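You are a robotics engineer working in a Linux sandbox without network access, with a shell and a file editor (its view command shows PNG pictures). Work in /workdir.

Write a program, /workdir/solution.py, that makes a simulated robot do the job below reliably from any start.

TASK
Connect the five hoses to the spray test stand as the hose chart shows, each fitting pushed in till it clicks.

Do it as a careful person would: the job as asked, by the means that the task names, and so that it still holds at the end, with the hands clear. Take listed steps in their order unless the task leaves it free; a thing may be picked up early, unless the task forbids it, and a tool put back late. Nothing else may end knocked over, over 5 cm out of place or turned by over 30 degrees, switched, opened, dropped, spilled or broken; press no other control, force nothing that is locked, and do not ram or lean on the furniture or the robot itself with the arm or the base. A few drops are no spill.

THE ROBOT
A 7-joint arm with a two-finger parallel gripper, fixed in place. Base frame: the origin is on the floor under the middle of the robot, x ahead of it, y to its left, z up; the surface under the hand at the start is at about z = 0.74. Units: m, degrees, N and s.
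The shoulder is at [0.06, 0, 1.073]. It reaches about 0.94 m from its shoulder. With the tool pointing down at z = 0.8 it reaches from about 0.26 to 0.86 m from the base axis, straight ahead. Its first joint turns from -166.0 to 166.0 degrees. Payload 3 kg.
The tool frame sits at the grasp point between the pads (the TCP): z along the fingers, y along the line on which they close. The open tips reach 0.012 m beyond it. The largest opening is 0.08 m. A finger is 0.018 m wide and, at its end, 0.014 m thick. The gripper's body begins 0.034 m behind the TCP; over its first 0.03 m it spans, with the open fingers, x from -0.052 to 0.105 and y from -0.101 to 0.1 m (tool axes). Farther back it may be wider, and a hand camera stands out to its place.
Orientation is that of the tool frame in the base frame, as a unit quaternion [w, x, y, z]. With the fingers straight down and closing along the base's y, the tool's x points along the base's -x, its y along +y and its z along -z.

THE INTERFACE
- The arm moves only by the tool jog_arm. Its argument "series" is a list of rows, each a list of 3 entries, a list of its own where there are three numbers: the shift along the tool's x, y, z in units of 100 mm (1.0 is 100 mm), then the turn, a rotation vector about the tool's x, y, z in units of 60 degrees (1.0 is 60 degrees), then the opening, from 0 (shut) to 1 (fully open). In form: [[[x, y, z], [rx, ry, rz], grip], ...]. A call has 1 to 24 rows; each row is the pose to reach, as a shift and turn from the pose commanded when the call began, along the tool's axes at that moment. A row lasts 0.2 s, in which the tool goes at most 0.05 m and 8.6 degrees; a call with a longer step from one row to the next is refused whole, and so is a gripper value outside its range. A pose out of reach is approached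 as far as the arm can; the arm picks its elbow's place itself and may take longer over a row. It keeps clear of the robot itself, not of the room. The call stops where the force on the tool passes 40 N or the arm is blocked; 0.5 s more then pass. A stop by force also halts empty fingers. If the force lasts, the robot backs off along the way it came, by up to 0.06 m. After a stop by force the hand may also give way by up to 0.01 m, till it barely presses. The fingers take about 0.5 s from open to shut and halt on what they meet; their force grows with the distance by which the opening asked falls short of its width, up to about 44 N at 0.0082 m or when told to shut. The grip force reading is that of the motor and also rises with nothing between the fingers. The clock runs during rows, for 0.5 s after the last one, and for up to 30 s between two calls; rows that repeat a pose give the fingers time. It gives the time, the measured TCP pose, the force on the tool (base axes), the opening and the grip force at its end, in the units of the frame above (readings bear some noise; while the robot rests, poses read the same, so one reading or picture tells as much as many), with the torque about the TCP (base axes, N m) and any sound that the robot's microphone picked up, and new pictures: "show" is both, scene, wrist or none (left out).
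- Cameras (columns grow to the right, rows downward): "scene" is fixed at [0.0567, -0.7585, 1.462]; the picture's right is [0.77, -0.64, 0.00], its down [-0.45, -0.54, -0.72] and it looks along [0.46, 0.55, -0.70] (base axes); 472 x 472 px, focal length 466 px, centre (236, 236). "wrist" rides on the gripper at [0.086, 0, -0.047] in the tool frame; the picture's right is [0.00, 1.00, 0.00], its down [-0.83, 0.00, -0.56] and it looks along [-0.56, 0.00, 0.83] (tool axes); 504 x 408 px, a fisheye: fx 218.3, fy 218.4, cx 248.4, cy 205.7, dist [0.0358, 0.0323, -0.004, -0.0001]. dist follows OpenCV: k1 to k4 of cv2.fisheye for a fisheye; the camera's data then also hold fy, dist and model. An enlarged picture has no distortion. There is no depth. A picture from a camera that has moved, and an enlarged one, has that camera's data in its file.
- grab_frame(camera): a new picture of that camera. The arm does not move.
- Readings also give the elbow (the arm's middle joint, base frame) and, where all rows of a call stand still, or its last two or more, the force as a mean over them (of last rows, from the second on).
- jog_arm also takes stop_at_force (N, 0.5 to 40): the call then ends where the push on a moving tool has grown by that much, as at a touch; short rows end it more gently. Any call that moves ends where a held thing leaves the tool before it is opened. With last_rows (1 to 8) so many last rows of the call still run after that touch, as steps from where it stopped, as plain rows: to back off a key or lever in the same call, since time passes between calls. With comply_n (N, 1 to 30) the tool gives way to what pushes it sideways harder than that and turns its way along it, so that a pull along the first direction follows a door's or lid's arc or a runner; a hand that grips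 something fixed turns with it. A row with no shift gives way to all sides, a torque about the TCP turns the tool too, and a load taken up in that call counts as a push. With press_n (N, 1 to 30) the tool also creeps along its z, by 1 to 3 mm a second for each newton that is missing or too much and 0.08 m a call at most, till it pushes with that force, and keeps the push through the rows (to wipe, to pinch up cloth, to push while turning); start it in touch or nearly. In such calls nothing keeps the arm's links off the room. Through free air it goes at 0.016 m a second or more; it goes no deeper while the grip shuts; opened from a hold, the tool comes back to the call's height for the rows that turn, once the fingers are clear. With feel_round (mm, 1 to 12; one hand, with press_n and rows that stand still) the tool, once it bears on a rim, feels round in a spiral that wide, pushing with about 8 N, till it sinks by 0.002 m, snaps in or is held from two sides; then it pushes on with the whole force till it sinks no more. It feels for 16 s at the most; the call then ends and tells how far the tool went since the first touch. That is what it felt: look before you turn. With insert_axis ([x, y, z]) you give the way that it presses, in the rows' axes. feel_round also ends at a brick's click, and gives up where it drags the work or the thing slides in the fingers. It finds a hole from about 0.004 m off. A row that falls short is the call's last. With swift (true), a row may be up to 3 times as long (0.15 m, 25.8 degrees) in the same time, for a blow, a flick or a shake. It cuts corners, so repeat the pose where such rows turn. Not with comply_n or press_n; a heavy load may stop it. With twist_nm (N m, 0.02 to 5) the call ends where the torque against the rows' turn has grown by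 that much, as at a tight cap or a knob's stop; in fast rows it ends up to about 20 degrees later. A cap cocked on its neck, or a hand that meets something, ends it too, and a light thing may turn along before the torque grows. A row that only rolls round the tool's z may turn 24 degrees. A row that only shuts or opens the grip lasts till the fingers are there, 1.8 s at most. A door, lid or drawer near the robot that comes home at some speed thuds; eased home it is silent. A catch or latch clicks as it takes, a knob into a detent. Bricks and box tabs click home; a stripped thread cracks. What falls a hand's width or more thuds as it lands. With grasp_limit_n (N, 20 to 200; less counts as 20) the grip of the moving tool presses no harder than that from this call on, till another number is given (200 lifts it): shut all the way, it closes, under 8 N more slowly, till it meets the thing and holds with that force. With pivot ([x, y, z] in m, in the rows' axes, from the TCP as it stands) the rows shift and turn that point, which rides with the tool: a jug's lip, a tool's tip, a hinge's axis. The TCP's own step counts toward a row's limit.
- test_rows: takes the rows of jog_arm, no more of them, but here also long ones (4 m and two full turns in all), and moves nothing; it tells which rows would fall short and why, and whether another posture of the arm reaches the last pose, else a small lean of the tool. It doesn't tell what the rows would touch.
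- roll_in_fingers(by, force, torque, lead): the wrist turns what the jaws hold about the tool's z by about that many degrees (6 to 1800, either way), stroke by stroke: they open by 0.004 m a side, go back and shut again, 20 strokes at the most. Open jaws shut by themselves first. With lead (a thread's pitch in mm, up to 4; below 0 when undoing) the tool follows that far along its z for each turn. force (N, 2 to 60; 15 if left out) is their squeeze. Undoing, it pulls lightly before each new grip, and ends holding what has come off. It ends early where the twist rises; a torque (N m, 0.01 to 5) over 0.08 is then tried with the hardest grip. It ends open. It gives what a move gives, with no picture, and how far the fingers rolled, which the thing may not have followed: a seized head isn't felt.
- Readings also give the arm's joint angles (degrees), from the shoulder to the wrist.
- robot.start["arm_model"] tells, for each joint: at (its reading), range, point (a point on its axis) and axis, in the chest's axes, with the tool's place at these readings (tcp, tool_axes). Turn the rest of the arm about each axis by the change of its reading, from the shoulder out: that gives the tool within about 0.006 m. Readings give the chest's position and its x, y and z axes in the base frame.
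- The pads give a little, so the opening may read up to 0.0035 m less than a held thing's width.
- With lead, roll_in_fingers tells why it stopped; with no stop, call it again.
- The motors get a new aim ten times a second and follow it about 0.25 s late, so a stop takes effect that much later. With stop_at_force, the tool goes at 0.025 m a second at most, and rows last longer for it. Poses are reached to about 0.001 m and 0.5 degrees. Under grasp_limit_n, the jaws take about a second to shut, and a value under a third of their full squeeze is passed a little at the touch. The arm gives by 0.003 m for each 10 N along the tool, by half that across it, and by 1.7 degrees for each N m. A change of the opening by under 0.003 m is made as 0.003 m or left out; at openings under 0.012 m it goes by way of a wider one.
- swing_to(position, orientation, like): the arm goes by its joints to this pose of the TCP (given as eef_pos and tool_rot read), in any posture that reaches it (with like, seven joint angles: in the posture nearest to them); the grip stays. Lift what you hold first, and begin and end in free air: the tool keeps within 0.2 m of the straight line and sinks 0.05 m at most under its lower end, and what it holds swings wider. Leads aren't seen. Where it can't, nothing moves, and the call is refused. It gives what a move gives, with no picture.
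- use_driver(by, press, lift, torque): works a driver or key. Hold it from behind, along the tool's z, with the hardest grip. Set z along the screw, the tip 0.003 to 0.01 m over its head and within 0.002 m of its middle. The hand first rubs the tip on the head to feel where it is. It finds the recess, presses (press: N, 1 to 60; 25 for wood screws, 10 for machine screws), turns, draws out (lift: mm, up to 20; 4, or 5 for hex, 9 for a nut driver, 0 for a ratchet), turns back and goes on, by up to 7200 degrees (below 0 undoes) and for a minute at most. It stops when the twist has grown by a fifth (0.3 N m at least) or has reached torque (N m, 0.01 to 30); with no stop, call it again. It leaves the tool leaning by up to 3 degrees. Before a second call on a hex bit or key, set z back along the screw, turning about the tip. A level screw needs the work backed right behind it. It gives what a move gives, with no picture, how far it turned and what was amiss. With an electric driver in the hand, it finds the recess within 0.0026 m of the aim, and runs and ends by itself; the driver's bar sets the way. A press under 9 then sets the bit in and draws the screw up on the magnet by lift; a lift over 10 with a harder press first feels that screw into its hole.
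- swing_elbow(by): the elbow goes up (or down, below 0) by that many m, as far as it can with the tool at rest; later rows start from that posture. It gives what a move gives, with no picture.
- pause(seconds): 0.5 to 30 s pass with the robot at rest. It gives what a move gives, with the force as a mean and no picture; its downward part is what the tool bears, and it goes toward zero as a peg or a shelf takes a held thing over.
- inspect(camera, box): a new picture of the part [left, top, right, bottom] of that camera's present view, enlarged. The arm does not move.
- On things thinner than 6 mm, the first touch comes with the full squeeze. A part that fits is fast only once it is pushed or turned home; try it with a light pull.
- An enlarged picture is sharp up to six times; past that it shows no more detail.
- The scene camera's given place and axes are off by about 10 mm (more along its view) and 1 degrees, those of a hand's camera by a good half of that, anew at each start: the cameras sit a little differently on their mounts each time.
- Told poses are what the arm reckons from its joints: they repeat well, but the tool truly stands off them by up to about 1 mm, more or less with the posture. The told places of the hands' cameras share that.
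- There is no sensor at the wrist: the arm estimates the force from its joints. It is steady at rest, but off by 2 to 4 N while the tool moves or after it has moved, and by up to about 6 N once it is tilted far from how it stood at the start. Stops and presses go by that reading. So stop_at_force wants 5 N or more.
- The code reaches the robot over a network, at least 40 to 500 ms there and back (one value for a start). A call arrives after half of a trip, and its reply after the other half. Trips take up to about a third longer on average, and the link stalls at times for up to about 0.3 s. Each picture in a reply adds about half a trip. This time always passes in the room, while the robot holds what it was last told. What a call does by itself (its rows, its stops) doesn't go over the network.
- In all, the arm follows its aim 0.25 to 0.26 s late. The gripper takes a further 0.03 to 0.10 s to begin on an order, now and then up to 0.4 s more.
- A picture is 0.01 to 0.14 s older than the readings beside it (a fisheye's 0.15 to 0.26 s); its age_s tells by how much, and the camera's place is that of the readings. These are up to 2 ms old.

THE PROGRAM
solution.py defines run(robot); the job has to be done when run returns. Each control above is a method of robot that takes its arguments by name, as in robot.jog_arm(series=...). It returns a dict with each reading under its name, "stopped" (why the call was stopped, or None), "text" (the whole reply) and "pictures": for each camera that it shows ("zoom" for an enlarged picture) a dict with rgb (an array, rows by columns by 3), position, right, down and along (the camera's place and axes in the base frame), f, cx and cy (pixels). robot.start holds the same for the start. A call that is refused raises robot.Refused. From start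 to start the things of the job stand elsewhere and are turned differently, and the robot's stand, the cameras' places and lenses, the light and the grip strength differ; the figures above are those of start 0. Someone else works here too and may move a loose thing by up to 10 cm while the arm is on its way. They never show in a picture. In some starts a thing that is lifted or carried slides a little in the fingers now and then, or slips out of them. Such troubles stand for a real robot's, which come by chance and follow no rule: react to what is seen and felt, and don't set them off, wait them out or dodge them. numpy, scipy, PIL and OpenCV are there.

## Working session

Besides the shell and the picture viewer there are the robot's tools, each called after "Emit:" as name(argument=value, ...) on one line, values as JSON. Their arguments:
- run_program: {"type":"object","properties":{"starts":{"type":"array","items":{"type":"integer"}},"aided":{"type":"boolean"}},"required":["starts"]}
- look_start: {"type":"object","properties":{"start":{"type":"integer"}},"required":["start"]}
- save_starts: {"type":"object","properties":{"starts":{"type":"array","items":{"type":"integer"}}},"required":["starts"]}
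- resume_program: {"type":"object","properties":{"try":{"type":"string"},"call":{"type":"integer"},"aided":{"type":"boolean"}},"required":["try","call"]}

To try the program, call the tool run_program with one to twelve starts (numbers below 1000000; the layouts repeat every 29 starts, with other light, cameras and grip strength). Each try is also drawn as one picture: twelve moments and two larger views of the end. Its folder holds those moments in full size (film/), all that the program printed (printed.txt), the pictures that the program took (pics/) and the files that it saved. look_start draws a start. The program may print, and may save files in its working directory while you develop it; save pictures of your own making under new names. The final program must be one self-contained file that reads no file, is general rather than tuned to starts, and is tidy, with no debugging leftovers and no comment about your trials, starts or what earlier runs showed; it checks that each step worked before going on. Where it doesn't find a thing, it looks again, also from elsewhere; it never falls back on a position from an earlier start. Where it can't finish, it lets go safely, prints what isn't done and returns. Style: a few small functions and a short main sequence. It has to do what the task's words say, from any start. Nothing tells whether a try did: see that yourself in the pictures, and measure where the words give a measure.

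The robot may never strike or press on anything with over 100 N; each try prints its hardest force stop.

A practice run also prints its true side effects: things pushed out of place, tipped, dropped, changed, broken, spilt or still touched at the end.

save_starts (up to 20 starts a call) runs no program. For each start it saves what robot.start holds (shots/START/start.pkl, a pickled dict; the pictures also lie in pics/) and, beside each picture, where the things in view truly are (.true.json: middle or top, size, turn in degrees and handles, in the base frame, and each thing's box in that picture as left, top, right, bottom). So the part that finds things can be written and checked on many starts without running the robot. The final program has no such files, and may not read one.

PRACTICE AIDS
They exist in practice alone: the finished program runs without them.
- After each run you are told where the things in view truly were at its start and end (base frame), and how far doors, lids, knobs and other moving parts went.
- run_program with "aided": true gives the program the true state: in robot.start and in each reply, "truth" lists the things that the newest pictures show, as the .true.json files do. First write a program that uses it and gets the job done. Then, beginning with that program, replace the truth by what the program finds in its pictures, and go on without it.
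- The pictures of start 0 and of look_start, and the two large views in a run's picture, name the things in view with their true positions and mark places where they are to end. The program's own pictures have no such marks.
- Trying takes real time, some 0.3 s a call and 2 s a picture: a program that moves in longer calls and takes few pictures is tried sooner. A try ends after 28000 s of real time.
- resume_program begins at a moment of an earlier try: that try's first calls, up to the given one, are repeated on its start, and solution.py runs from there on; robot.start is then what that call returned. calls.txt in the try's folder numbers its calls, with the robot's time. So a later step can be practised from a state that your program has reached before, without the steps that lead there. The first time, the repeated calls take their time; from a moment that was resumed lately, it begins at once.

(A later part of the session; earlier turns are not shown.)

Emit:
run_program(starts=[106,104,93,95,101,108,110,111,113,114,115,107])

```text
start 106: the program ran to its end; ended at 632 s after 444 calls; force stops 0; side effects: none; picture: runs/026_start106/film.png
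truly, at the start (base frame, m): green hose middle [-0.019, 0.631, 0.744]; green hose fitting middle [-0.149, 0.641, 0.748], turned -52.0 degrees; green hose fitting middle [0.111, 0.622, 0.748], turned -34.0 degrees; blue hose middle [0.195, 0.634, 0.743]; blue hose fitting middle [-0.008, 0.577, 0.748], turned -65.0 degrees; blue hose fitting middle [0.395, 0.698, 0.748], turned -65.0 degrees; red hose middle [0.416, 0.652, 0.746]; red hose fitting middle [0.256, 0.71, 0.748], turned -27.0 degrees; red hose fitting middle [0.581, 0.614, 0.748], turned -87.0 degrees; yellow hose middle [0.071, 0.529, 0.745]; yellow hose fitting middle [-0.158, 0.586, 0.748], turned -104.0 degrees; yellow hose fitting middle [0.301, 0.482, 0.748], turned -4.0 degrees; yellow hose middle [0.339, 0.479, 0.743]; yellow hose fitting middle [0.155, 0.38, 0.748], turned -23.0 degrees; yellow hose fitting middle [0.567, 0.469, 0.748], turned -99.0 degrees
truly, at the end (base frame, m): green hose middle [0.004, 0.65, 0.768]; green hose fitting middle [-0.04, 0.719, 0.776], turned 0.0 degrees; green hose fitting middle [0.05, 0.72, 0.776], turned 2.0 degrees; blue hose middle [0.226, 0.627, 0.76]; blue hose fitting middle [0.1, 0.72, 0.776], turned 5.0 degrees; blue hose fitting middle [0.35, 0.72, 0.776], turned -1.0 degrees; red hose middle [0.308, 0.639, 0.763]; red hose fitting middle [0.4, 0.719, 0.776], turned 90.0 degrees; red hose fitting middle [0.22, 0.72, 0.776], turned -180.0 degrees; yellow hose middle [0.384, 0.609, 0.755]; yellow hose fitting middle [0.5, 0.72, 0.776], turned 38.0 degrees; yellow hose fitting middle [0.27, 0.72, 0.776], turned -180.0 degrees; yellow hose middle [0.018, 0.622, 0.756]; yellow hose fitting middle [-0.13, 0.72, 0.776], turned 1.0 degrees; yellow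 hose fitting middle [0.17, 0.72, 0.776], turned 82.0 degrees

start 104: the program ran to its end; ended at 646 s after 450 calls; force stops 0; side effects: none; picture: runs/026_start104/film.png
truly, at the start (base frame, m): green hose middle [0.005, 0.575, 0.744]; green hose fitting middle [-0.12, 0.611, 0.748], turned 79.0 degrees; green hose fitting middle [0.123, 0.522, 0.748], turned -121.0 degrees; blue hose middle [0.284, 0.599, 0.743]; blue hose fitting middle [0.078, 0.642, 0.748], turned -94.0 degrees; blue hose fitting middle [0.49, 0.556, 0.748], turned -94.0 degrees; red hose middle [0.464, 0.613, 0.746]; red hose fitting middle [0.309, 0.546, 0.748], turned 35.0 degrees; red hose fitting middle [0.63, 0.648, 0.748], turned -60.0 degrees; yellow hose middle [0.136, 0.48, 0.743]; yellow hose fitting middle [-0.099, 0.464, 0.748], turned -81.0 degrees; yellow hose fitting middle [0.371, 0.496, 0.748], turned -80.0 degrees; yellow hose middle [0.314, 0.421, 0.743]; yellow hose fitting middle [0.079, 0.406, 0.748], turned -81.0 degrees; yellow hose fitting middle [0.549, 0.436, 0.748], turned -80.0 degrees
truly, at the end (base frame, m): green hose middle [0.053, 0.601, 0.767]; green hose fitting middle [0.1, 0.67, 0.776], turned 7.0 degrees; green hose fitting middle [0.01, 0.67, 0.776], turned 178.0 degrees; blue hose middle [0.275, 0.578, 0.76]; blue hose fitting middle [0.15, 0.67, 0.776], turned -1.0 degrees; blue hose fitting middle [0.4, 0.67, 0.776], turned -13.0 degrees; red hose middle [0.358, 0.589, 0.763]; red hose fitting middle [0.45, 0.67, 0.776], turned 177.0 degrees; red hose fitting middle [0.27, 0.67, 0.776], turned 179.0 degrees; yellow hose middle [0.433, 0.559, 0.755]; yellow hose fitting middle [0.32, 0.67, 0.776], turned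 1.0 degrees; yellow hose fitting middle [0.55, 0.669, 0.776], turned -109.0 degrees; yellow hose middle [0.068, 0.572, 0.757]; yellow hose fitting middle [-0.08, 0.67, 0.776], turned -5.0 degrees; yellow hose fitting middle [0.22, 0.67, 0.776], turned -36.0 degrees

start 93: the program ran to its end; ended at 741 s after 497 calls; force stops 0; side effects: none; picture: runs/026_start93/film.png
truly, at the start (base frame, m): green hose middle [-0.007, 0.664, 0.744]; green hose fitting middle [-0.136, 0.685, 0.748], turned -66.0 degrees; green hose fitting middle [0.121, 0.644, 0.748], turned -67.0 degrees; blue hose middle [0.228, 0.582, 0.743]; blue hose fitting middle [0.019, 0.604, 0.748], turned -86.0 degrees; blue hose fitting middle [0.438, 0.561, 0.748], turned -87.0 degrees; red hose middle [0.416, 0.679, 0.743]; red hose fitting middle [0.246, 0.667, 0.748], turned -72.0 degrees; red hose fitting middle [0.586, 0.691, 0.748], turned -70.0 degrees; yellow hose middle [0.054, 0.573, 0.743]; yellow hose fitting middle [-0.181, 0.589, 0.748], turned -89.0 degrees; yellow hose fitting middle [0.289, 0.557, 0.748], turned -88.0 degrees; yellow hose middle [0.215, 0.513, 0.743]; yellow hose fitting middle [-0.02, 0.532, 0.748], turned -89.0 degrees; yellow hose fitting middle [0.45, 0.494, 0.748], turned -89.0 degrees
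truly, at the end (base frame, m): green hose middle [0.003, 0.651, 0.768]; green hose fitting middle [0.05, 0.72, 0.776], turned 1.0 degrees; green hose fitting middle [-0.04, 0.72, 0.776], turned 171.0 degrees; blue hose middle [0.225, 0.628, 0.759]; blue hose fitting middle [0.35, 0.72, 0.776], turned 112.0 degrees; blue hose fitting middle [0.1, 0.72, 0.776], turned -180.0 degrees; red hose middle [0.308, 0.639, 0.763]; red hose fitting middle [0.4, 0.719, 0.776], turned 140.0 degrees; red hose fitting middle [0.22, 0.72, 0.776], turned 180.0 degrees; yellow hose middle [0.383, 0.609, 0.755]; yellow hose fitting middle [0.27, 0.72, 0.776], turned 4.0 degrees; yellow hose fitting middle [0.5, 0.72, 0.776], turned -124.0 degrees; yellow hose middle [0.019, 0.623, 0.756]; yellow hose fitting middle [-0.13, 0.72, 0.776], turned -2.0 degrees; yellow hose fitting middle [0.17, 0.72, 0.776], turned -156.0 degrees

start 95: the program ran to its end; ended at 782 s after 482 calls; force stops 0; side effects: none; picture: runs/026_start95/film.png
truly, at the start (base frame, m): green hose middle [0.213, 0.596, 0.747]; green hose fitting middle [0.098, 0.656, 0.748], turned -25.0 degrees; green hose fitting middle [0.314, 0.515, 0.748], turned -6.0 degrees; blue hose middle [0.202, 0.604, 0.745]; blue hose fitting middle [-0.003, 0.563, 0.748], turned -80.0 degrees; blue hose fitting middle [0.404, 0.661, 0.748], turned 73.0 degrees; red hose middle [0.502, 0.535, 0.744]; red hose fitting middle [0.388, 0.412, 0.748], turned 136.0 degrees; red hose fitting middle [0.648, 0.613, 0.748], turned -76.0 degrees; yellow hose middle [0.267, 0.633, 0.743]; yellow hose fitting middle [0.033, 0.622, 0.748], turned -81.0 degrees; yellow hose fitting middle [0.501, 0.659, 0.748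], turned -78.0 degrees; yellow hose middle [0.335, 0.432, 0.743]; yellow hose fitting middle [0.099, 0.442, 0.748], turned -87.0 degrees; yellow hose fitting middle [0.57, 0.423, 0.748], turned -87.0 degrees
truly, at the end (base frame, m): green hose middle [0.103, 0.601, 0.766]; green hose fitting middle [0.15, 0.67, 0.776], turned 79.0 degrees; green hose fitting middle [0.06, 0.67, 0.776], turned -179.0 degrees; blue hose middle [0.326, 0.578, 0.76]; blue hose fitting middle [0.2, 0.67, 0.776], turned -1.0 degrees; blue hose fitting middle [0.45, 0.67, 0.776], turned -51.0 degrees; red hose middle [0.411, 0.59, 0.768]; red hose fitting middle [0.5, 0.67, 0.776], turned -7.0 degrees; red hose fitting middle [0.32, 0.67, 0.776], turned 0.0 degrees; yellow hose middle [0.484, 0.559, 0.755]; yellow hose fitting middle [0.6, 0.67, 0.776], turned 3.0 degrees; yellow hose fitting middle [0.37, 0.67, 0.776], turned -168.0 degrees; yellow hose middle [0.119, 0.572, 0.757]; yellow hose fitting middle [-0.03, 0.67, 0.777], turned -12.0 degrees; yellow hose fitting middle [0.27, 0.67, 0.776], turned -23.0 degrees

start 101: the program ran to its end; ended at 771 s after 481 calls; force stops 0; side effects: none; picture: runs/026_start101/film.png
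truly, at the start (base frame, m): green hose middle [0.508, -0.116, 0.744]; green hose fitting middle [0.471, 0.009, 0.748], turned -130.0 degrees; green hose fitting middle [0.545, -0.241, 0.748], turned -131.0 degrees; blue hose middle [0.478, -0.282, 0.743]; blue hose fitting middle [0.428, -0.078, 0.748], turned -157.0 degrees; blue hose fitting middle [0.527, -0.487, 0.748], turned -158.0 degrees; red hose middle [0.452, -0.479, 0.743]; red hose fitting middle [0.467, -0.31, 0.748], turned -171.0 degrees; red hose fitting middle [0.437, -0.649, 0.748], turned -169.0 degrees; yellow hose middle [0.386, -0.221, 0.743]; yellow hose fitting middle [0.359, 0.013, 0.748], turned -168.0 degrees; yellow hose fitting middle [0.412, -0.455, 0.748], turned -168.0 degrees; yellow hose middle [0.331, -0.369, 0.743]; yellow hose fitting middle [0.283, -0.138, 0.748], turned -163.0 degrees; yellow hose fitting middle [0.379, -0.599, 0.748], turned -162.0 degrees
truly, at the end (base frame, m): green hose middle [0.501, -0.103, 0.767]; green hose fitting middle [0.57, -0.06, 0.776], turned -91.0 degrees; green hose fitting middle [0.57, -0.15, 0.776], turned -82.0 degrees; blue hose middle [0.478, -0.326, 0.76]; blue hose fitting middle [0.57, -0.45, 0.776], turned -87.0 degrees; blue hose fitting middle [0.57, -0.2, 0.776], turned 91.0 degrees; red hose middle [0.489, -0.409, 0.763]; red hose fitting middle [0.57, -0.5, 0.776], turned 59.0 degrees; red hose fitting middle [0.57, -0.32, 0.776], turned 89.0 degrees; yellow hose middle [0.459, -0.483, 0.754]; yellow hose fitting middle [0.57, -0.37, 0.776], turned -88.0 degrees; yellow hose fitting middle [0.57, -0.6, 0.776], turned -163.0 degrees; yellow hose middle [0.472, -0.118, 0.757]; yellow hose fitting middle [0.57, 0.03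, 0.776], turned -95.0 degrees; yellow hose fitting middle [0.57, -0.27, 0.776], turned -61.0 degrees

start 108: the program ran to its end; ended at 710 s after 518 calls; force stops 0; side effects: none; picture: runs/026_start108/film.png
truly, at the start (base frame, m): green hose middle [0.486, -0.154, 0.744]; green hose fitting middle [0.47, -0.024, 0.748], turned -135.0 degrees; green hose fitting middle [0.502, -0.283, 0.748], turned -124.0 degrees; blue hose middle [0.452, -0.409, 0.743]; blue hose fitting middle [0.451, -0.199, 0.748], turned -170.0 degrees; blue hose fitting middle [0.454, -0.62, 0.748], turned -171.0 degrees; red hose middle [0.526, -0.576, 0.743]; red hose fitting middle [0.507, -0.407, 0.748], turned -161.0 degrees; red hose fitting middle [0.541, -0.746, 0.748], turned -162.0 degrees; yellow hose middle [0.528, -0.309, 0.743]; yellow hose fitting middle [0.513, -0.074, 0.748], turned -171.0 degrees; yellow hose fitting middle [0.534, -0.543, 0.748], turned -175.0 degrees; yellow hose middle [0.389, -0.468, 0.743]; yellow hose fitting middle [0.347, -0.236, 0.748], turned -164.0 degrees; yellow hose fitting middle [0.432, -0.7, 0.748], turned -164.0 degrees
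truly, at the end (base frame, m): green hose middle [0.5, -0.153, 0.767]; green hose fitting middle [0.57, -0.11, 0.776], turned -90.0 degrees; green hose fitting middle [0.57, -0.2, 0.776], turned -93.0 degrees; blue hose middle [0.477, -0.376, 0.76]; blue hose fitting middle [0.57, -0.5, 0.776], turned 93.0 degrees; blue hose fitting middle [0.57, -0.25, 0.776], turned 91.0 degrees; red hose middle [0.49, -0.458, 0.763]; red hose fitting middle [0.57, -0.55, 0.776], turned -89.0 degrees; red hose fitting middle [0.57, -0.37, 0.776], turned 92.0 degrees; yellow hose middle [0.459, -0.533, 0.755]; yellow hose fitting middle [0.57, -0.42, 0.776], turned -90.0 degrees; yellow hose fitting middle [0.57, -0.65, 0.776], turned -92.0 degrees; yellow hose middle [0.472, -0.168, 0.757]; yellow hose fitting middle [0.57, -0.32, 0.776], turned -4.0 degrees; yellow hose fitting middle [0.57, -0.02, 0.776], turned 89.0 degrees

start 110: the program ran to its end; ended at 667 s after 480 calls; force stops 0; side effects: none; picture: runs/026_start110/film.png
truly, at the start (base frame, m): green hose middle [0.05, 0.601, 0.744]; green hose fitting middle [-0.08, 0.605, 0.748], turned -58.0 degrees; green hose fitting middle [0.181, 0.598, 0.748], turned -59.0 degrees; blue hose middle [0.268, 0.553, 0.743]; blue hose fitting middle [0.058, 0.564, 0.748], turned -84.0 degrees; blue hose fitting middle [0.479, 0.542, 0.748], turned -84.0 degrees; red hose middle [0.424, 0.613, 0.743]; red hose fitting middle [0.255, 0.639, 0.748], turned -85.0 degrees; red hose fitting middle [0.592, 0.586, 0.748], turned -83.0 degrees; yellow hose middle [0.231, 0.514, 0.743]; yellow hose fitting middle [-0.004, 0.529, 0.748], turned -88.0 degrees; yellow hose fitting middle [0.467, 0.499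, 0.748], turned -88.0 degrees; yellow hose middle [0.416, 0.481, 0.743]; yellow hose fitting middle [0.18, 0.481, 0.748], turned -85.0 degrees; yellow hose fitting middle [0.651, 0.481, 0.748], turned -84.0 degrees
truly, at the end (base frame, m): green hose middle [0.102, 0.601, 0.767]; green hose fitting middle [0.06, 0.67, 0.776], turned 3.0 degrees; green hose fitting middle [0.15, 0.67, 0.776], turned 174.0 degrees; blue hose middle [0.325, 0.578, 0.76]; blue hose fitting middle [0.2, 0.67, 0.776], turned -5.0 degrees; blue hose fitting middle [0.45, 0.671, 0.776], turned 179.0 degrees; red hose middle [0.408, 0.588, 0.764]; red hose fitting middle [0.32, 0.67, 0.776], turned 0.0 degrees; red hose fitting middle [0.5, 0.67, 0.776], turned -1.0 degrees; yellow hose middle [0.118, 0.572, 0.757]; yellow hose fitting middle [0.27, 0.67, 0.776], turned -166.0 degrees; yellow hose fitting middle [-0.03, 0.67, 0.777], turned 170.0 degrees; yellow hose middle [0.484, 0.56, 0.755]; yellow hose fitting middle [0.37, 0.671, 0.776], turned 7.0 degrees; yellow hose fitting middle [0.6, 0.671, 0.776], turned -178.0 degrees

start 111: the program ran to its end; ended at 678 s after 486 calls; force stops 0; side effects: none; picture: runs/026_start111/film.png
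truly, at the start (base frame, m): green hose middle [0.518, -0.055, 0.744]; green hose fitting middle [0.549, 0.072, 0.748], turned -161.0 degrees; green hose fitting middle [0.486, -0.182, 0.748], turned -162.0 degrees; blue hose middle [0.455, -0.321, 0.743]; blue hose fitting middle [0.449, -0.111, 0.748], turned -169.0 degrees; blue hose fitting middle [0.46, -0.532, 0.748], turned -170.0 degrees; red hose middle [0.506, -0.5, 0.743]; red hose fitting middle [0.467, -0.334, 0.748], turned -153.0 degrees; red hose fitting middle [0.544, -0.667, 0.748], turned -151.0 degrees; yellow hose middle [0.367, -0.351, 0.743]; yellow hose fitting middle [0.317, -0.121, 0.748], turned -163.0 degrees; yellow hose fitting middle [0.417, -0.581, 0.748], turned -162.0 degrees; yellow hose middle [0.423, -0.235, 0.743]; yellow hose fitting middle [0.425, 0.0, 0.748], turned -175.0 degrees; yellow hose fitting middle [0.421, -0.471, 0.748], turned -175.0 degrees
truly, at the end (base frame, m): green hose middle [0.501, -0.103, 0.768]; green hose fitting middle [0.57, -0.15, 0.776], turned -83.0 degrees; green hose fitting middle [0.57, -0.06, 0.776], turned 84.0 degrees; blue hose middle [0.477, -0.325, 0.76]; blue hose fitting middle [0.57, -0.2, 0.776], turned -91.0 degrees; blue hose fitting middle [0.57, -0.45, 0.776], turned -98.0 degrees; red hose middle [0.489, -0.408, 0.763]; red hose fitting middle [0.57, -0.5, 0.776], turned 14.0 degrees; red hose fitting middle [0.57, -0.32, 0.776], turned 91.0 degrees; yellow hose middle [0.473, -0.118, 0.756]; yellow hose fitting middle [0.57, 0.03, 0.776], turned -89.0 degrees; yellow hose fitting middle [0.57, -0.27, 0.776], turned -38.0 degrees; yellow hose middle [0.459, -0.483, 0.755]; yellow hose fitting middle [0.57, -0.37, 0.776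], turned -87.0 degrees; yellow hose fitting middle [0.569, -0.6, 0.776], turned 174.0 degrees

start 113: the program ran to its end; ended at 826 s after 534 calls; force stops 0; side effects: none; picture: runs/026_start113/film.png
truly, at the start (base frame, m): green hose middle [0.021, 0.62, 0.744]; green hose fitting middle [-0.11, 0.617, 0.748], turned -55.0 degrees; green hose fitting middle [0.151, 0.624, 0.748], turned -57.0 degrees; blue hose middle [0.374, 0.542, 0.743]; blue hose fitting middle [0.164, 0.537, 0.748], turned -80.0 degrees; blue hose fitting middle [0.585, 0.546, 0.748], turned -80.0 degrees; red hose middle [0.493, 0.632, 0.743]; red hose fitting middle [0.324, 0.654, 0.748], turned -83.0 degrees; red hose fitting middle [0.662, 0.61, 0.748], turned -82.0 degrees; yellow hose middle [0.197, 0.518, 0.743]; yellow hose fitting middle [-0.037, 0.547, 0.748], turned -93.0 degrees; yellow hose fitting middle [0.431, 0.499, 0.748], turned -85.0 degrees; yellow hose middle [0.406, 0.477, 0.743]; yellow hose fitting middle [0.171, 0.471, 0.748], turned -88.0 degrees; yellow hose fitting middle [0.642, 0.484, 0.748], turned -86.0 degrees
truly, at the end (base frame, m): green hose middle [0.053, 0.601, 0.768]; green hose fitting middle [0.1, 0.671, 0.776], turned 1.0 degrees; green hose fitting middle [0.01, 0.67, 0.776], turned 16.0 degrees; blue hose middle [0.276, 0.577, 0.76]; blue hose fitting middle [0.15, 0.67, 0.776], turned -2.0 degrees; blue hose fitting middle [0.4, 0.67, 0.776], turned 174.0 degrees; red hose middle [0.358, 0.59, 0.764]; red hose fitting middle [0.45, 0.671, 0.776], turned 0.0 degrees; red hose fitting middle [0.27, 0.67, 0.776], turned 1.0 degrees; yellow hose middle [0.433, 0.56, 0.754]; yellow hose fitting middle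 [0.32, 0.671, 0.776], turned 3.0 degrees; yellow hose fitting middle [0.55, 0.671, 0.776], turned -96.0 degrees; yellow hose middle [0.069, 0.572, 0.757]; yellow hose fitting middle [0.22, 0.67, 0.776], turned -136.0 degrees; yellow hose fitting middle [-0.08, 0.669, 0.776], turned 176.0 degrees

start 114: the program ran to its end; ended at 744 s after 506 calls; force stops 1, the hardest at 40 N; side effects: none; picture: runs/026_start114/film.png
truly, at the start (base frame, m): green hose middle [0.512, -0.215, 0.744]; green hose fitting middle [0.517, -0.085, 0.748], turned -149.0 degrees; green hose fitting middle [0.508, -0.346, 0.748], turned -150.0 degrees; blue hose middle [0.444, -0.476, 0.743]; blue hose fitting middle [0.443, -0.266, 0.748], turned -170.0 degrees; blue hose fitting middle [0.454, -0.687, 0.748], turned -167.0 degrees; red hose middle [0.44, -0.588, 0.746]; red hose fitting middle [0.481, -0.423, 0.748], turned 178.0 degrees; red hose fitting middle [0.417, -0.756, 0.748], turned -172.0 degrees; yellow hose middle [0.408, -0.4, 0.743]; yellow hose fitting middle [0.407, -0.165, 0.748], turned -175.0 degrees; yellow hose fitting middle [0.409, -0.636, 0.748], turned -174.0 degrees; yellow hose middle [0.321, -0.478, 0.743]; yellow hose fitting middle [0.271, -0.248, 0.748], turned -162.0 degrees; yellow hose fitting middle [0.372, -0.708, 0.748], turned -162.0 degrees
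truly, at the end (base frame, m): green hose middle [0.501, -0.203, 0.767]; green hose fitting middle [0.57, -0.25, 0.776], turned -93.0 degrees; green hose fitting middle [0.57, -0.16, 0.776], turned 91.0 degrees; blue hose middle [0.478, -0.425, 0.76]; blue hose fitting middle [0.57, -0.55, 0.776], turned -148.0 degrees; blue hose fitting middle [0.57, -0.3, 0.776], turned 89.0 degrees; red hose middle [0.49, -0.508, 0.763]; red hose fitting middle [0.57, -0.42, 0.776], turned -90.0 degrees; red hose fitting middle [0.57, -0.6, 0.776], turned 90.0 degrees; yellow hose middle [0.46, -0.584, 0.755]; yellow hose fitting middle [0.57, -0.47, 0.776], turned 89.0 degrees; yellow hose fitting middle [0.57, -0.7, 0.776], turned 91.0 degrees; yellow hose middle [0.472, -0.218, 0.757]; yellow hose fitting middle [0.57, -0.07, 0.776], turned -96.0 degrees; yellow hose fitting middle [0.57, -0.37, 0.776], turned -78.0 degrees

start 115: the program ran to its end; ended at 699 s after 452 calls; force stops 0; side effects: none; picture: runs/026_start115/film.png
truly, at the start (base frame, m): green hose middle [-0.011, 0.598, 0.744]; green hose fitting middle [-0.138, 0.566, 0.748], turned -42.0 degrees; green hose fitting middle [0.115, 0.631, 0.748], turned -44.0 degrees; blue hose middle [0.257, 0.581, 0.743]; blue hose fitting middle [0.048, 0.604, 0.748], turned -87.0 degrees; blue hose fitting middle [0.466, 0.559, 0.748], turned -87.0 degrees; red hose middle [0.442, 0.59, 0.743]; red hose fitting middle [0.274, 0.621, 0.748], turned -87.0 degrees; red hose fitting middle [0.609, 0.558, 0.748], turned -85.0 degrees; yellow hose middle [0.188, 0.527, 0.743]; yellow hose fitting middle [-0.048, 0.531, 0.748], turned -86.0 degrees; yellow hose fitting middle [0.423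, 0.523, 0.748], turned -85.0 degrees; yellow hose middle [0.267, 0.444, 0.743]; yellow hose fitting middle [0.032, 0.455, 0.748], turned -88.0 degrees; yellow hose fitting middle [0.502, 0.432, 0.748], turned -87.0 degrees
truly, at the end (base frame, m): green hose middle [0.053, 0.601, 0.768]; green hose fitting middle [0.1, 0.67, 0.776], turned 9.0 degrees; green hose fitting middle [0.01, 0.67, 0.776], turned 178.0 degrees; blue hose middle [0.275, 0.577, 0.76]; blue hose fitting middle [0.4, 0.67, 0.776], turned 3.0 degrees; blue hose fitting middle [0.15, 0.67, 0.776], turned -179.0 degrees; red hose middle [0.359, 0.589, 0.764]; red hose fitting middle [0.27, 0.67, 0.776], turned 0.0 degrees; red hose fitting middle [0.45, 0.67, 0.776], turned 0.0 degrees; yellow hose middle [0.433, 0.559, 0.755]; yellow hose fitting middle [0.32, 0.67, 0.776], turned -1.0 degrees; yellow hose fitting middle [0.55, 0.67, 0.776], turned -138.0 degrees; yellow hose middle [0.07, 0.572, 0.756]; yellow hose fitting middle [-0.08, 0.67, 0.776], turned 4.0 degrees; yellow hose fitting middle [0.22, 0.67, 0.776], turned -46.0 degrees

start 107: the program ran to its end; ended at 875 s after 654 calls; force stops 0; side effects: none; picture: runs/026_start107/film.png
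truly, at the start (base frame, m): green hose middle [0.057, 0.552, 0.744]; green hose fitting middle [-0.072, 0.567, 0.748], turned -64.0 degrees; green hose fitting middle [0.187, 0.536, 0.748], turned -65.0 degrees; blue hose middle [0.334, 0.514, 0.743]; blue hose fitting middle [0.123, 0.513, 0.748], turned -80.0 degrees; blue hose fitting middle [0.544, 0.516, 0.748], turned -81.0 degrees; red hose middle [0.409, 0.597, 0.743]; red hose fitting middle [0.238, 0.597, 0.748], turned -76.0 degrees; red hose fitting middle [0.579, 0.597, 0.748], turned -74.0 degrees; yellow hose middle [0.38, 0.558, 0.743]; yellow hose fitting middle [0.148, 0.599, 0.748], turned -95.0 degrees; yellow hose fitting middle [0.612, 0.516, 0.748], turned -94.0 degrees; yellow hose middle [0.428, 0.417, 0.743]; yellow hose fitting middle [0.195, 0.384, 0.748], turned -77.0 degrees; yellow hose fitting middle [0.661, 0.45, 0.748], turned -76.0 degrees
truly, at the end (base frame, m): green hose middle [-0.185, 0.577, 0.746]; green hose fitting middle [-0.184, 0.446, 0.748], turned 179.0 degrees; green hose fitting middle [-0.179, 0.707, 0.748], turned -1.0 degrees; blue hose middle [0.11, 0.342, 0.743]; blue hose fitting middle [-0.1, 0.331, 0.748], turned -87.0 degrees; blue hose fitting middle [0.32, 0.361, 0.748], turned -81.0 degrees; red hose middle [0.409, 0.539, 0.765]; red hose fitting middle [0.5, 0.62, 0.776], turned -164.0 degrees; red hose fitting middle [0.32, 0.62, 0.776], turned 179.0 degrees; yellow hose middle [0.333, 0.389, 0.743]; yellow hose fitting middle [0.098, 0.389, 0.748], turned -91.0 degrees; yellow hose fitting middle [0.568, 0.389, 0.748], turned -1.0 degrees; yellow hose middle [0.484, 0.509, 0.755]; yellow hose fitting middle [0.6, 0.62, 0.776], turned 82.0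 degrees; yellow hose fitting middle [0.37, 0.62, 0.776], turned -178.0 degrees
```

```bash
cd /workdir; cut -c1-220 runs/026_start107/log.txt; grep -H "PRINT\|40 N\|passed" runs/026_start*/log.txt | grep -v start107 | cut -c1-200
```

```text
  29    34      jog_arm P(-270.4,-500.2,12.2|0,0,0) F [0. 1. 3.] w0.0 row 17: changed by as much as was asked; the comma 
  29    34 table 0.7410 seen 0.7408
  29    34 survey [-0.0302  0.6296  0.741 ] 90.07 [-0.0107  0.0063  0.0031  0.0023  0.0097  0.0044]
  36    39 LAYOUT 2 plugged  loose g(-95,-239,-97) g(-57,62,82) b(-114,-133,88) b(-115,-595,-91) r(-30,-248,88) r(-34,-631,-91) y(-247,-204,99) y(-25,-158,81) y(-118,-662,-100) y(-178,-712,-85)
  36    39 shift_hose yellow(-247,-204,h99,f0.87) s31 t0 k0 c0.10 -> P(-240.0,-529.0,13.0|-90,0,0)
  61    82 LAYOUT 4 plugged  loose g(-95,-238,-98) g(-57,62,82) b(-114,-133,88) b(-115,-595,-91) r(-30,-248,88) r(-34,-631,-91) y(-242,-49,88) y(-25,-158,79) y(-118,-662,-100) y(-241,-561,-91)
  61    82 shift_hose green(-95,-238,h-98,f0.93) s89 t10F k-30 c0.24 -> P(10.0,140.0,14.4|180,10,0)
  83   118 LAYOUT 6 plugged  loose g(-202,146,178) g(100,138,-3) b(-115,-133,86) b(-115,-595,-91) r(-30,-248,88) r(-34,-631,-91) y(-25,-158,79) y(-247,-50,94) y(-118,-662,-100) y(-241,-561,-92)
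  83   118 shift_hose blue(-115,-133,h86,f0.93) s31 t0 k0 c0.13 -> P(-300.0,109.0,13.0|90,0,0)
  97   146 PRINT Setback: a pose is out of reach
 106   154 LAYOUT 8 plugged  loose g(-202,155,178) g(100,147,-1) b(-299,92,94) b(-266,-370,-82) r(-30,-248,87) r(-34,-630,-91) y(-247,-49,94) y(-25,-158,79) y(-241,-561,-92) y(-117,-662,-100)
 106   154 shift_hose yellow(-117,-662,h-100,f0.80) s31 t0 k0 c0.23 -> P(-300.0,-689.0,13.0|-90,0,0)
 129   192 LAYOUT 10 plugged  loose g(-201,155,178) g(101,147,-1) b(-265,-370,-82) b(-298,91,94) r(-30,-248,88) r(-34,-631,-91) y(-246,-50,94) y(-264,-209,79) y(-241,-561,-91) y(-302,-718,-95)
 129   192 rake_out red(-34,-631,h-91,f0.91) s60 t0 k0 P(-16.8,-574.3,14.9|0,15,0) P(-115.0,-574.3,14.9|0,15,0)
 145   214 LAYOUT 12 plugged  loose g(-201,155,178) g(100,147,-1) b(-298,91,94) b(-265,-369,-81) r(-24,-262,73) r(-138,-628,-100) y(-247,-50,94) y(-264,-209,79) y(-241,-561,-92) y(-302,-718,-93)
 145   214 shift_hose red(-138,-628,h-100,f0.90) s31 t0 k0 c0.08 -> P(69.0,220.0,13.0|0,0,0)
 169   254 LAYOUT 14 plugged  loose g(-201,155,178) g(101,147,-2) b(-265,-370,-82) b(-298,91,94) r(-275,161,-168) r(101,219,4) y(-246,-50,94) y(-264,-209,79) y(-241,-561,-91) y(-302,-718,-93)
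 169   254 plug yellow(-241,-561,h-91,f0.80) 9 (16, 0)
 199   301      home True 14.1 [ 1.7 -0. ] 6 6 7 9 12 15 16 19 19 17 21 -2 [ 3. -9. -4.] j6 44
 207   309 LAYOUT 16 plugged 9y11.5 loose g(-201,155,178) g(101,147,-1) b(-265,-369,-81) b(-298,91,94) r(-275,161,-168) r(101,219,4) y(-152,-214,88) y(-264,-209,79) y(-302,-718,-94)
 207   309 plug yellow(-152,-214,h88,f0.88) 6 (0, 0)
 231   344      home True 11.1 [0.8 0.1] 7 8 12 15 17 19 18 17 18 5 [-5. -4. -1.] j6 41
 239   352 LAYOUT 18 plugged 6y11.5 9y11.0 loose g(-201,155,178) g(101,147,-1) b(-265,-370,-81) b(-298,91,94) r(-275,161,-168) r(101,219,4) y(-264,-209,80) y(-302,-718,-93)
 239   352 plug red(-275,161,h-168,f0.93) 8 (0, 0)
 262   400      jog_arm P(-29.2,-529.6,39.9|0,0,0) F [ 3. -2. -3.] w14.4 row 8: changed by as much as was asked; the comman 
 269   412      jog_arm P(-27.0,-528.8,39.4|0,0,0) F [-10.  -1.  -1.] w14.4 row 4: it sank and bears again, or is held from tw 
 279   419      home True 9.2 [ 1.1 -1.9] 0 6 5 10 13 2 6 13 16 18 21 22 20 20 22 2 [-2. -7. -6.] j6 58
 287   430 LAYOUT 20 plugged 6y11.5 8r12.0 9y11.5 loose g(-201,155,178) g(101,147,-2) b(-265,-370,-82) b(-298,91,94) r(-163,-254,88) y(-264,-209,79) y(-302,-718,-95)
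 287   430 plug red(-163,-254,h88,f0.92) 5 (0, 0)
 307   461      home True 11.3 [ 0.6 -0.5] 5 9 11 12 16 16 15 16 4 [-4. -2. -1.] j6 38
 315   468 LAYOUT 22 plugged 5r12.5 6y11.5 8r11.5 9y11.0 loose g(-201,154,178) g(100,146,-1) b(-265,-370,-82) b(-298,91,94) y(-264,-209,79) y(-302,-718,-94)
 315   468 plug blue(-298,91,h94,f0.92) 7 (0, 0)
 320   475 PRINT Setback: a pose is out of reach
 326   480 LAYOUT 24 plugged 5r12.5 6y11.5 8r11.5 9y11.0 loose g(-201,155,178) g(101,147,-1) b(-265,-370,-82) b(-298,91,94) y(-264,-209,79) y(-302,-718,-93)
 326   480 plug blue(-298,91,h94,f0.92) 7 (0, 0)
 331   488 PRINT Setback: a pose is out of reach
 337   493 LAYOUT 26 plugged 5r12.5 6y11.0 8r12.0 9y11.0 loose g(-201,155,178) g(101,147,-1) b(-265,-369,-82) b(-298,91,94) y(-264,-209,80) y(-301,-718,-94)
 337   493 plug blue(-298,91,h94,f0.92) 7 (0, 0)
 342   501 PRINT Setback: a pose is out of reach
 348   505 LAYOUT 28 plugged 5r12.0 6y11.0 8r11.5 9y11.0 loose g(-201,155,178) g(100,147,-1) b(-298,91,94) b(-265,-370,-82) y(-264,-209,79) y(-302,-718,-93)
 348   505 shift_hose yellow(-302,-718,h-93,f0.75) s31 t0F k0 c0.20 -> P(-240.0,-589.0,13.0|90,0,0)
 373   548 LAYOUT 30 plugged 5r12.5 6y11.5 8r12.0 9y11.0 loose g(-201,155,178) g(101,147,-1) b(-298,90,94) b(-265,-371,-82) y(-237,-106,88) y(-241,-618,-91)
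 373   548 plug blue(-298,90,h94,f0.92) 7 (0, 0)
 378   556 PRINT Setback: a pose is out of reach
 384   561 LAYOUT 32 plugged 5r12.5 6y11.5 8r12.0 9y11.5 loose g(-201,154,178) g(101,147,-2) b(-298,90,95) b(-265,-371,-82) y(-237,-107,88) y(-241,-618,-93)
 384   561 plug blue(-298,90,h95,f0.92) 7 (0, 0)
 389   569 PRINT Setback: a pose is out of reach
 395   573 LAYOUT 34 plugged 5r12.5 6y11.0 8r11.5 9y11.0 loose g(-201,155,178) g(101,147,-2) b(-298,90,94) b(-266,-370,-83) y(-237,-106,88) y(-241,-618,-91)
 395   573 plug blue(-298,90,h94,f0.93) 7 (0, 0)
 400   582 PRINT Setback: a pose is out of reach
 406   586 LAYOUT 36 plugged 5r12.5 6y11.5 8r11.5 9y11.0 loose g(-201,154,178) g(100,147,-1) b(-298,90,94) b(-266,-370,-83) y(-237,-107,88) y(-241,-618,-93)
 406   586 shift_hose blue(-298,90,h94,f0.93) s31 t0 k0 c0.12 -> P(38.1,238.1,13.0|45,0,0)
 411   595 PRINT Setback: a pose is out of reach
 417   600 LAYOUT 38 plugged 5r13.0 6y12.0 8r12.0 9y11.5 loose g(-201,155,178) g(101,147,-1) b(-265,-371,-83) b(-298,90,94) y(-237,-107,88) y(-241,-618,-93)
 417   600 plug blue(-298,90,h94,f0.92) 7 (0, 0)
 422   608 PRINT Setback: a pose is out of reach
 428   612 LAYOUT 40 plugged 5r12.5 6y11.5 8r11.5 9y11.5 loose g(-201,155,178) g(101,147,-1) b(-265,-371,-82) b(-298,90,94) y(-237,-106,88) y(-241,-619,-91)
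 428   612 plug blue(-298,90,h94,f0.92) 7 (0, 0)
 433   620 PRINT Setback: a pose is out of reach
 439   625 LAYOUT 42 plugged 5r12.0 6y11.5 8r11.5 9y11.0 loose g(-201,154,178) g(101,147,-1) b(-298,90,94) b(-265,-371,-82) y(-238,-106,88) y(-241,-618,-91)
 439   625 plug blue(-298,90,h94,f0.92) 7 (0, 0)
 444   633 PRINT Setback: a pose is out of reach
 450   637 LAYOUT 44 plugged 5r12.0 6y11.0 8r11.5 9y11.0 loose g(-201,155,178) g(101,147,-1) b(-265,-370,-81) b(-298,90,94) y(-238,-106,88) y(-241,-618,-92)
 450   637 plug blue(-298,90,h94,f0.92) 7 (0, 0)
 455   645 PRINT Setback: a pose is out of reach
 461   650 LAYOUT 46 plugged 5r12.5 6y11.5 8r11.5 9y11.0 loose g(-201,154,178) g(101,147,-1) b(-298,90,94) b(-266,-370,-83) y(-237,-107,88) y(-241,-619,-91)
 461   650 plug blue(-298,90,h94,f0.93) 7 (0, 0)
 466   658 PRINT Setback: a pose is out of reach
 472   662 LAYOUT 48 plugged 5r12.5 6y11.5 8r11.5 9y11.5 loose g(-201,154,178) g(101,147,-1) b(-298,90,94) b(-265,-371,-82) y(-237,-107,88) y(-241,-619,-93)
 472   662 plug blue(-298,90,h94,f0.92) 7 (0, 0)
 477   670 PRINT Setback: a pose is out of reach
 483   675 LAYOUT 50 plugged 5r13.0 6y11.5 8r12.0 9y11.5 loose g(-201,154,178) g(101,147,-1) b(-265,-371,-82) b(-298,90,94) y(-237,-107,88) y(-241,-619,-91)
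 483   675 plug blue(-298,90,h94,f0.91) 7 (0, 0)
 488   683 PRINT Setback: a pose is out of reach
 494   688 LAYOUT 52 plugged 5r12.5 6y11.5 8r11.5 9y11.0 loose g(-201,154,178) g(100,147,-1) b(-298,90,94) b(-265,-371,-82) y(-238,-107,88) y(-241,-619,-93)
 494   688 plug blue(-298,90,h94,f0.92) 7 (0, 0)
 499   696 PRINT Setback: a pose is out of reach
 505   701 LAYOUT 54 plugged 5r12.5 6y11.5 8r11.5 9y11.0 loose g(-201,155,178) g(101,147,-2) b(-298,90,94) b(-265,-371,-82) y(-238,-107,88) y(-241,-619,-91)
 505   701 plug blue(-298,90,h94,f0.92) 7 (0, 0)
 510   708 PRINT Setback: a pose is out of reach
 516   713 LAYOUT 56 plugged 5r12.5 6y11.5 8r12.0 9y11.0 loose g(-201,155,178) g(101,147,-1) b(-298,90,94) b(-265,-371,-82) y(-237,-106,88) y(-241,-618,-93)
 516   713 plug blue(-298,90,h94,f0.92) 7 (0, 0)
 521   721 PRINT Setback: a pose is out of reach
 527   726 LAYOUT 58 plugged 5r12.5 6y12.0 8r12.0 9y11.5 loose g(-201,155,178) g(101,147,-1) b(-298,90,94) b(-266,-370,-83) y(-237,-106,88) y(-241,-618,-93)
 527   726 plug blue(-298,90,h94,f0.92) 7 (0, 0)
 532   734 PRINT Setback: a pose is out of reach
 538   738 LAYOUT 60 plugged 5r12.5 6y11.5 8r12.0 9y11.0 loose g(-201,155,178) g(101,147,-1) b(-298,90,94) b(-265,-370,-82) y(-237,-106,88) y(-241,-618,-93)
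 538   738 plug blue(-298,90,h94,f0.92) 7 (0, 0)
 543   746 PRINT Setback: a pose is out of reach
 549   751 LAYOUT 62 plugged 5r12.5 6y11.5 8r11.5 9y11.0 loose g(-201,155,178) g(101,147,-1) b(-265,-371,-82) b(-298,90,94) y(-237,-107,88) y(-241,-619,-91)
 549   751 plug blue(-298,90,h94,f0.92) 7 (0, 0)
 554   759 PRINT Setback: a pose is out of reach
 560   764 LAYOUT 64 plugged 5r12.5 6y11.5 8r11.5 9y11.0 loose g(-201,154,178) g(100,147,-1) b(-265,-371,-81) b(-298,90,94) y(-238,-107,88) y(-241,-619,-91)
 560   764 plug blue(-298,90,h94,f0.92) 7 (0, 0)
 565   772 PRINT Setback: a pose is out of reach
 571   777 LAYOUT 66 plugged 5r12.0 6y11.0 8r11.5 9y10.5 loose g(-201,154,177) g(100,147,-2) b(-298,90,94) b(-266,-371,-82) y(-238,-107,88) y(-241,-619,-91)
 571   777 plug blue(-298,90,h94,f0.92) 7 (0, 0)
 576   785 PRINT Setback: a pose is out of reach
 582   790 LAYOUT 68 plugged 5r12.5 6y11.5 8r11.5 9y11.5 loose g(-201,154,178) g(100,147,-1) b(-265,-371,-82) b(-298,90,95) y(-237,-107,88) y(-241,-619,-91)
 582   790 plug blue(-298,90,h95,f0.92) 7 (0, 0)
 587   798 PRINT Setback: a pose is out of reach
 593   802 LAYOUT 70 plugged 5r12.5 6y11.5 8r11.5 9y11.0 loose g(-201,154,178) g(101,147,-1) b(-298,90,94) b(-266,-370,-83) y(-237,-106,88) y(-241,-618,-93)
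 593   802 plug blue(-298,90,h94,f0.92) 7 (0, 0)
 598   810 PRINT Setback: a pose is out of reach
 604   815 LAYOUT 72 plugged 5r12.0 6y11.0 8r11.5 9y11.0 loose g(-201,155,178) g(100,147,-2) b(-298,90,94) b(-266,-370,-82) y(-238,-106,88) y(-242,-618,-93)
 604   815 plug blue(-298,90,h94,f0.92) 7 (0, 0)
 609   822 PRINT Setback: a pose is out of reach
 615   827 LAYOUT 74 plugged 5r12.5 6y11.5 8r11.5 9y11.5 loose g(-201,154,178) g(101,147,-1) b(-265,-371,-82) b(-298,90,94) y(-237,-107,88) y(-241,-619,-91)
 615   827 plug blue(-298,90,h94,f0.92) 7 (0, 0)
 620   836 PRINT Setback: a pose is out of reach
 626   840 LAYOUT 76 plugged 5r12.5 6y11.5 8r12.0 9y11.5 loose g(-201,155,178) g(101,147,-1) b(-298,91,94) b(-265,-371,-82) y(-237,-106,88) y(-241,-618,-91)
 626   840 plug blue(-298,91,h94,f0.92) 7 (0, 0)
 631   849 PRINT Setback: a pose is out of reach
 637   853 LAYOUT 78 plugged 5r12.5 6y11.5 8r11.5 9y11.5 loose g(-201,155,178) g(101,147,-1) b(-298,90,94) b(-265,-371,-82) y(-237,-107,88) y(-242,-618,-93)
 637   853 plug blue(-298,90,h94,f0.93) 7 (0, 0)
 642   862 PRINT Setback: a pose is out of reach
 648   866 LAYOUT 80 plugged 5r12.0 6y11.5 8r12.0 9y11.0 loose g(-201,154,178) g(101,147,-2) b(-265,-371,-81) b(-298,90,94) y(-238,-106,88) y(-241,-619,-91)
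 648   866 plug blue(-298,90,h94,f0.92) 7 (0, 0)
 653   874 PRINT Setback: a pose is out of reach
 654   875 PRINT Not connected: LEFT IN, TANK OUT, FILTER IN, FILTER OUT, METER L, PUMP IN
runs/026_start101/log.txt: 481   770 PRINT All five hoses are connected.
runs/026_start104/log.txt:  73   105 PRINT Setback: a pose is out of reach
runs/026_start104/log.txt: 450   646 PRINT All five hoses are connected.
runs/026_start106/log.txt: 444   632 PRINT All five hoses are connected.
runs/026_start108/log.txt: 518   710 PRINT All five hoses are connected.
runs/026_start110/log.txt:  95   142 PRINT Setback: a pose is out of reach
runs/026_start110/log.txt: 480   666 PRINT All five hoses are connected.
runs/026_start111/log.txt: 486   678 PRINT All five hoses are connected.
runs/026_start113/log.txt: 534   826 PRINT All five hoses are connected.
runs/026_start114/log.txt:  29    37      jog_arm P(-249.7,-119.6,9.7|0,0,0) F [ 2. -0. -0.] w0.0 row 18: passed its limit at 40 N (the readings are 
runs/026_start114/log.txt: 506   744 PRINT All five hoses are connected.
runs/026_start115/log.txt:  96   158 PRINT Setback: a pose is out of reach
runs/026_start115/log.txt: 452   698 PRINT All five hoses are connected.
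runs/026_start93/log.txt: 497   741 PRINT All five hoses are connected.
runs/026_start95/log.txt:  73   119 PRINT Setback: a pose is out of reach
runs/026_start95/log.txt: 482   780 PRINT All five hoses are connected.
```

```bash
cd /workdir; head -4 runs/026_start114/log.txt | cut -c1-200; grep -h " table " runs/02[236]*/log.txt | cut -c1-60 | tr '\n' ';'; echo; for s in 104 110 115 95; do grep -B1 -A1 "out of reach" runs/026_start$s/log.txt | cut -c1-170; grep survey runs/026_start$s/log.txt | cut -c1-60; done; grep -B1 "out of reach" runs/023_start70/log.txt | cut -c1-170; sed -n 84,99p runs/026_start107/calls.txt | tr '\n' ';'; sed -n 315,322p runs/026_start107/calls.txt | tr '\n' ';'
```

```text
  29    37      jog_arm P(-249.7,-119.6,9.7|0,0,0) F [ 2. -0. -0.] w0.0 row 18: passed its limit at 40 N (the readings are 
  29    37 table 0.7409 seen 0.7432
  29    37 survey [ 0.5792 -0.0699  0.7409] 0.00 [-0.0053 -0.0038  0.0106  0.0054 -0.0072  0.006 ]
  36    43 LAYOUT 2 plugged  loose g(-71,-296,-91) g(-60,6,87) b(-137,-174,94) b(-122,-636,-85) r(-90,-331,73) r(-162,-706,-91) y(-169,-73,88) y(-312,-157,103) y(-171,-586,-91) y(-203,-658,-80)
  29    34 table 0.7405 seen 0.7407;  29    38 table 0.7408 seen 0.7412;  29    36 table 0.7402 seen 0.7400;  29    34 table 0.7404 seen 0.7409;  29    32 table 0.7403 seen 0.7418;  29    42 table 0.7405 seen 0.7398;  29    36 table 0.7404 seen 0.7397;  29    43 table 0.7405 seen 0.7403;  29    39 table 0.7407 seen 0.7389;  29    32 table 0.7404 seen 0.7406;  29    43 table 0.7405 seen 0.7404;  29    37 table 0.7396 seen 0.7404;  29    42 table 0.7404 seen 0.7405;  29    43 table 0.7406 seen 0.7386;  29    40 table 0.7400 seen 0.7392;  29    33 table 0.7408 seen 0.7402;  29    43 table 0.7401 seen 0.7394;  29    43 table 0.7397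 seen 0.7385;  29    48 table 0.7404 seen 0.7390;  29    44 table 0.7400 seen 0.7405;  29    39 table 0.7413 seen 0.7394;  29    34 table 0.7401 seen 0.7410;  29    34 table 0.7399 seen 0.7391;  29    34 table 0.7410 seen 0.7408;  29    32 table 0.7404 seen 0.7403;  29    34 table 0.7401 seen 0.7397;  29    34 table 0.7403 seen 0.7411;  29    38 table 0.7404 seen 0.7418;  29    37 table 0.7409 seen 0.7432;  29    39 table 0.7402 seen 0.7390;  29    38 table 0.7402 seen 0.7407;  29    41 table 0.7399 seen 0.7391;
  59    76 shift_hose red(-146,-370,h125,f0.93) s31 t0 k0 c0.12 -> P(-280.0,249.0,13.0|90,0,0)
  73   105 PRINT Setback: a pose is out of reach
  76   109      jog_arm P(-279.5,70.5,182.6|90,0,0) F [ 1.  1. -1.] w39.8 None thud
  29    34 survey [-0.08    0.6797  0.7401] 89.98 [-0.0013 -
  81   116 shift_hose blue(-115,-67,h87,f0.93) s31 t0 k0 c0.18 -> P(-300.0,269.0,13.0|90,0,0)
  95   142 PRINT Setback: a pose is out of reach
  98   145      jog_arm P(-299.9,113.1,185.2|90,0,0) F [ 2. -1.  2.] w39.6 None thud
  29    34 survey [-0.03    0.6793  0.7401] 90.03 [-0.0069  
  82   125 shift_hose blue(-123,-567,h-97,f0.90) s31 t0 k0 c0.15 -> P(-300.0,219.0,13.0|90,0,0)
  96   158 PRINT Setback: a pose is out of reach
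  99   162      jog_arm P(-300.7,54.1,172.3|90,0,0) F [ 0. -1. -2.] w39.6 None thud
  29    39 survey [-0.0803  0.679   0.7402] 90.02 [-0.001   
  60    90 shift_hose blue(-119,-6,h96,f0.91) s31 t0 k0 c0.14 -> P(-300.0,219.0,13.0|90,0,0)
  73   119 PRINT Setback: a pose is out of reach
  84   139 LAYOUT 6 plugged  loose g(-262,137,177) g(39,140,4) b(-284,-341,-85) b(-299,120,88) r(-286,-407,145) r(-61,-700,-76) y(-237,-108,88) y(-56,-42,88) y(-258,-622,
  29    41 survey [-0.0284  0.6802  0.7399] 89.82 [-0.0063 -
  85   121 rake_out green(-67,12,h88,f0.92) s60 t0 k0 P(-54.0,-45.5,15.7|0,25,0) P(-115.0,-45.5,15.7|0,25,0)
  93   136 PRINT Setback: a pose is out of reach
84 122.6 s swing_to;85 123.3 s jog_arm;86 123.4 s inspect;87 124.7 s jog_arm;88 125.7 s jog_arm;89 127.7 s jog_arm;90 128.4 s jog_arm;91 129.2 s jog_arm;92 130.3 s jog_arm;93 132.1 s jog_arm;94 136.7 s jog_arm;95 138.7 s jog_arm;96 144.7 s jog_arm;97 145.5 s jog_arm;98 146.3 s jog_arm;99 148.4 s jog_arm;315 473.6 s jog_arm;316 474.4 s jog_arm;317 474.4 s inspect;318 475.4 s jog_arm;319 476.3 s jog_arm;320 479.4 s swing_to;321 480.1 s jog_arm;322 480.2 s inspect;
```

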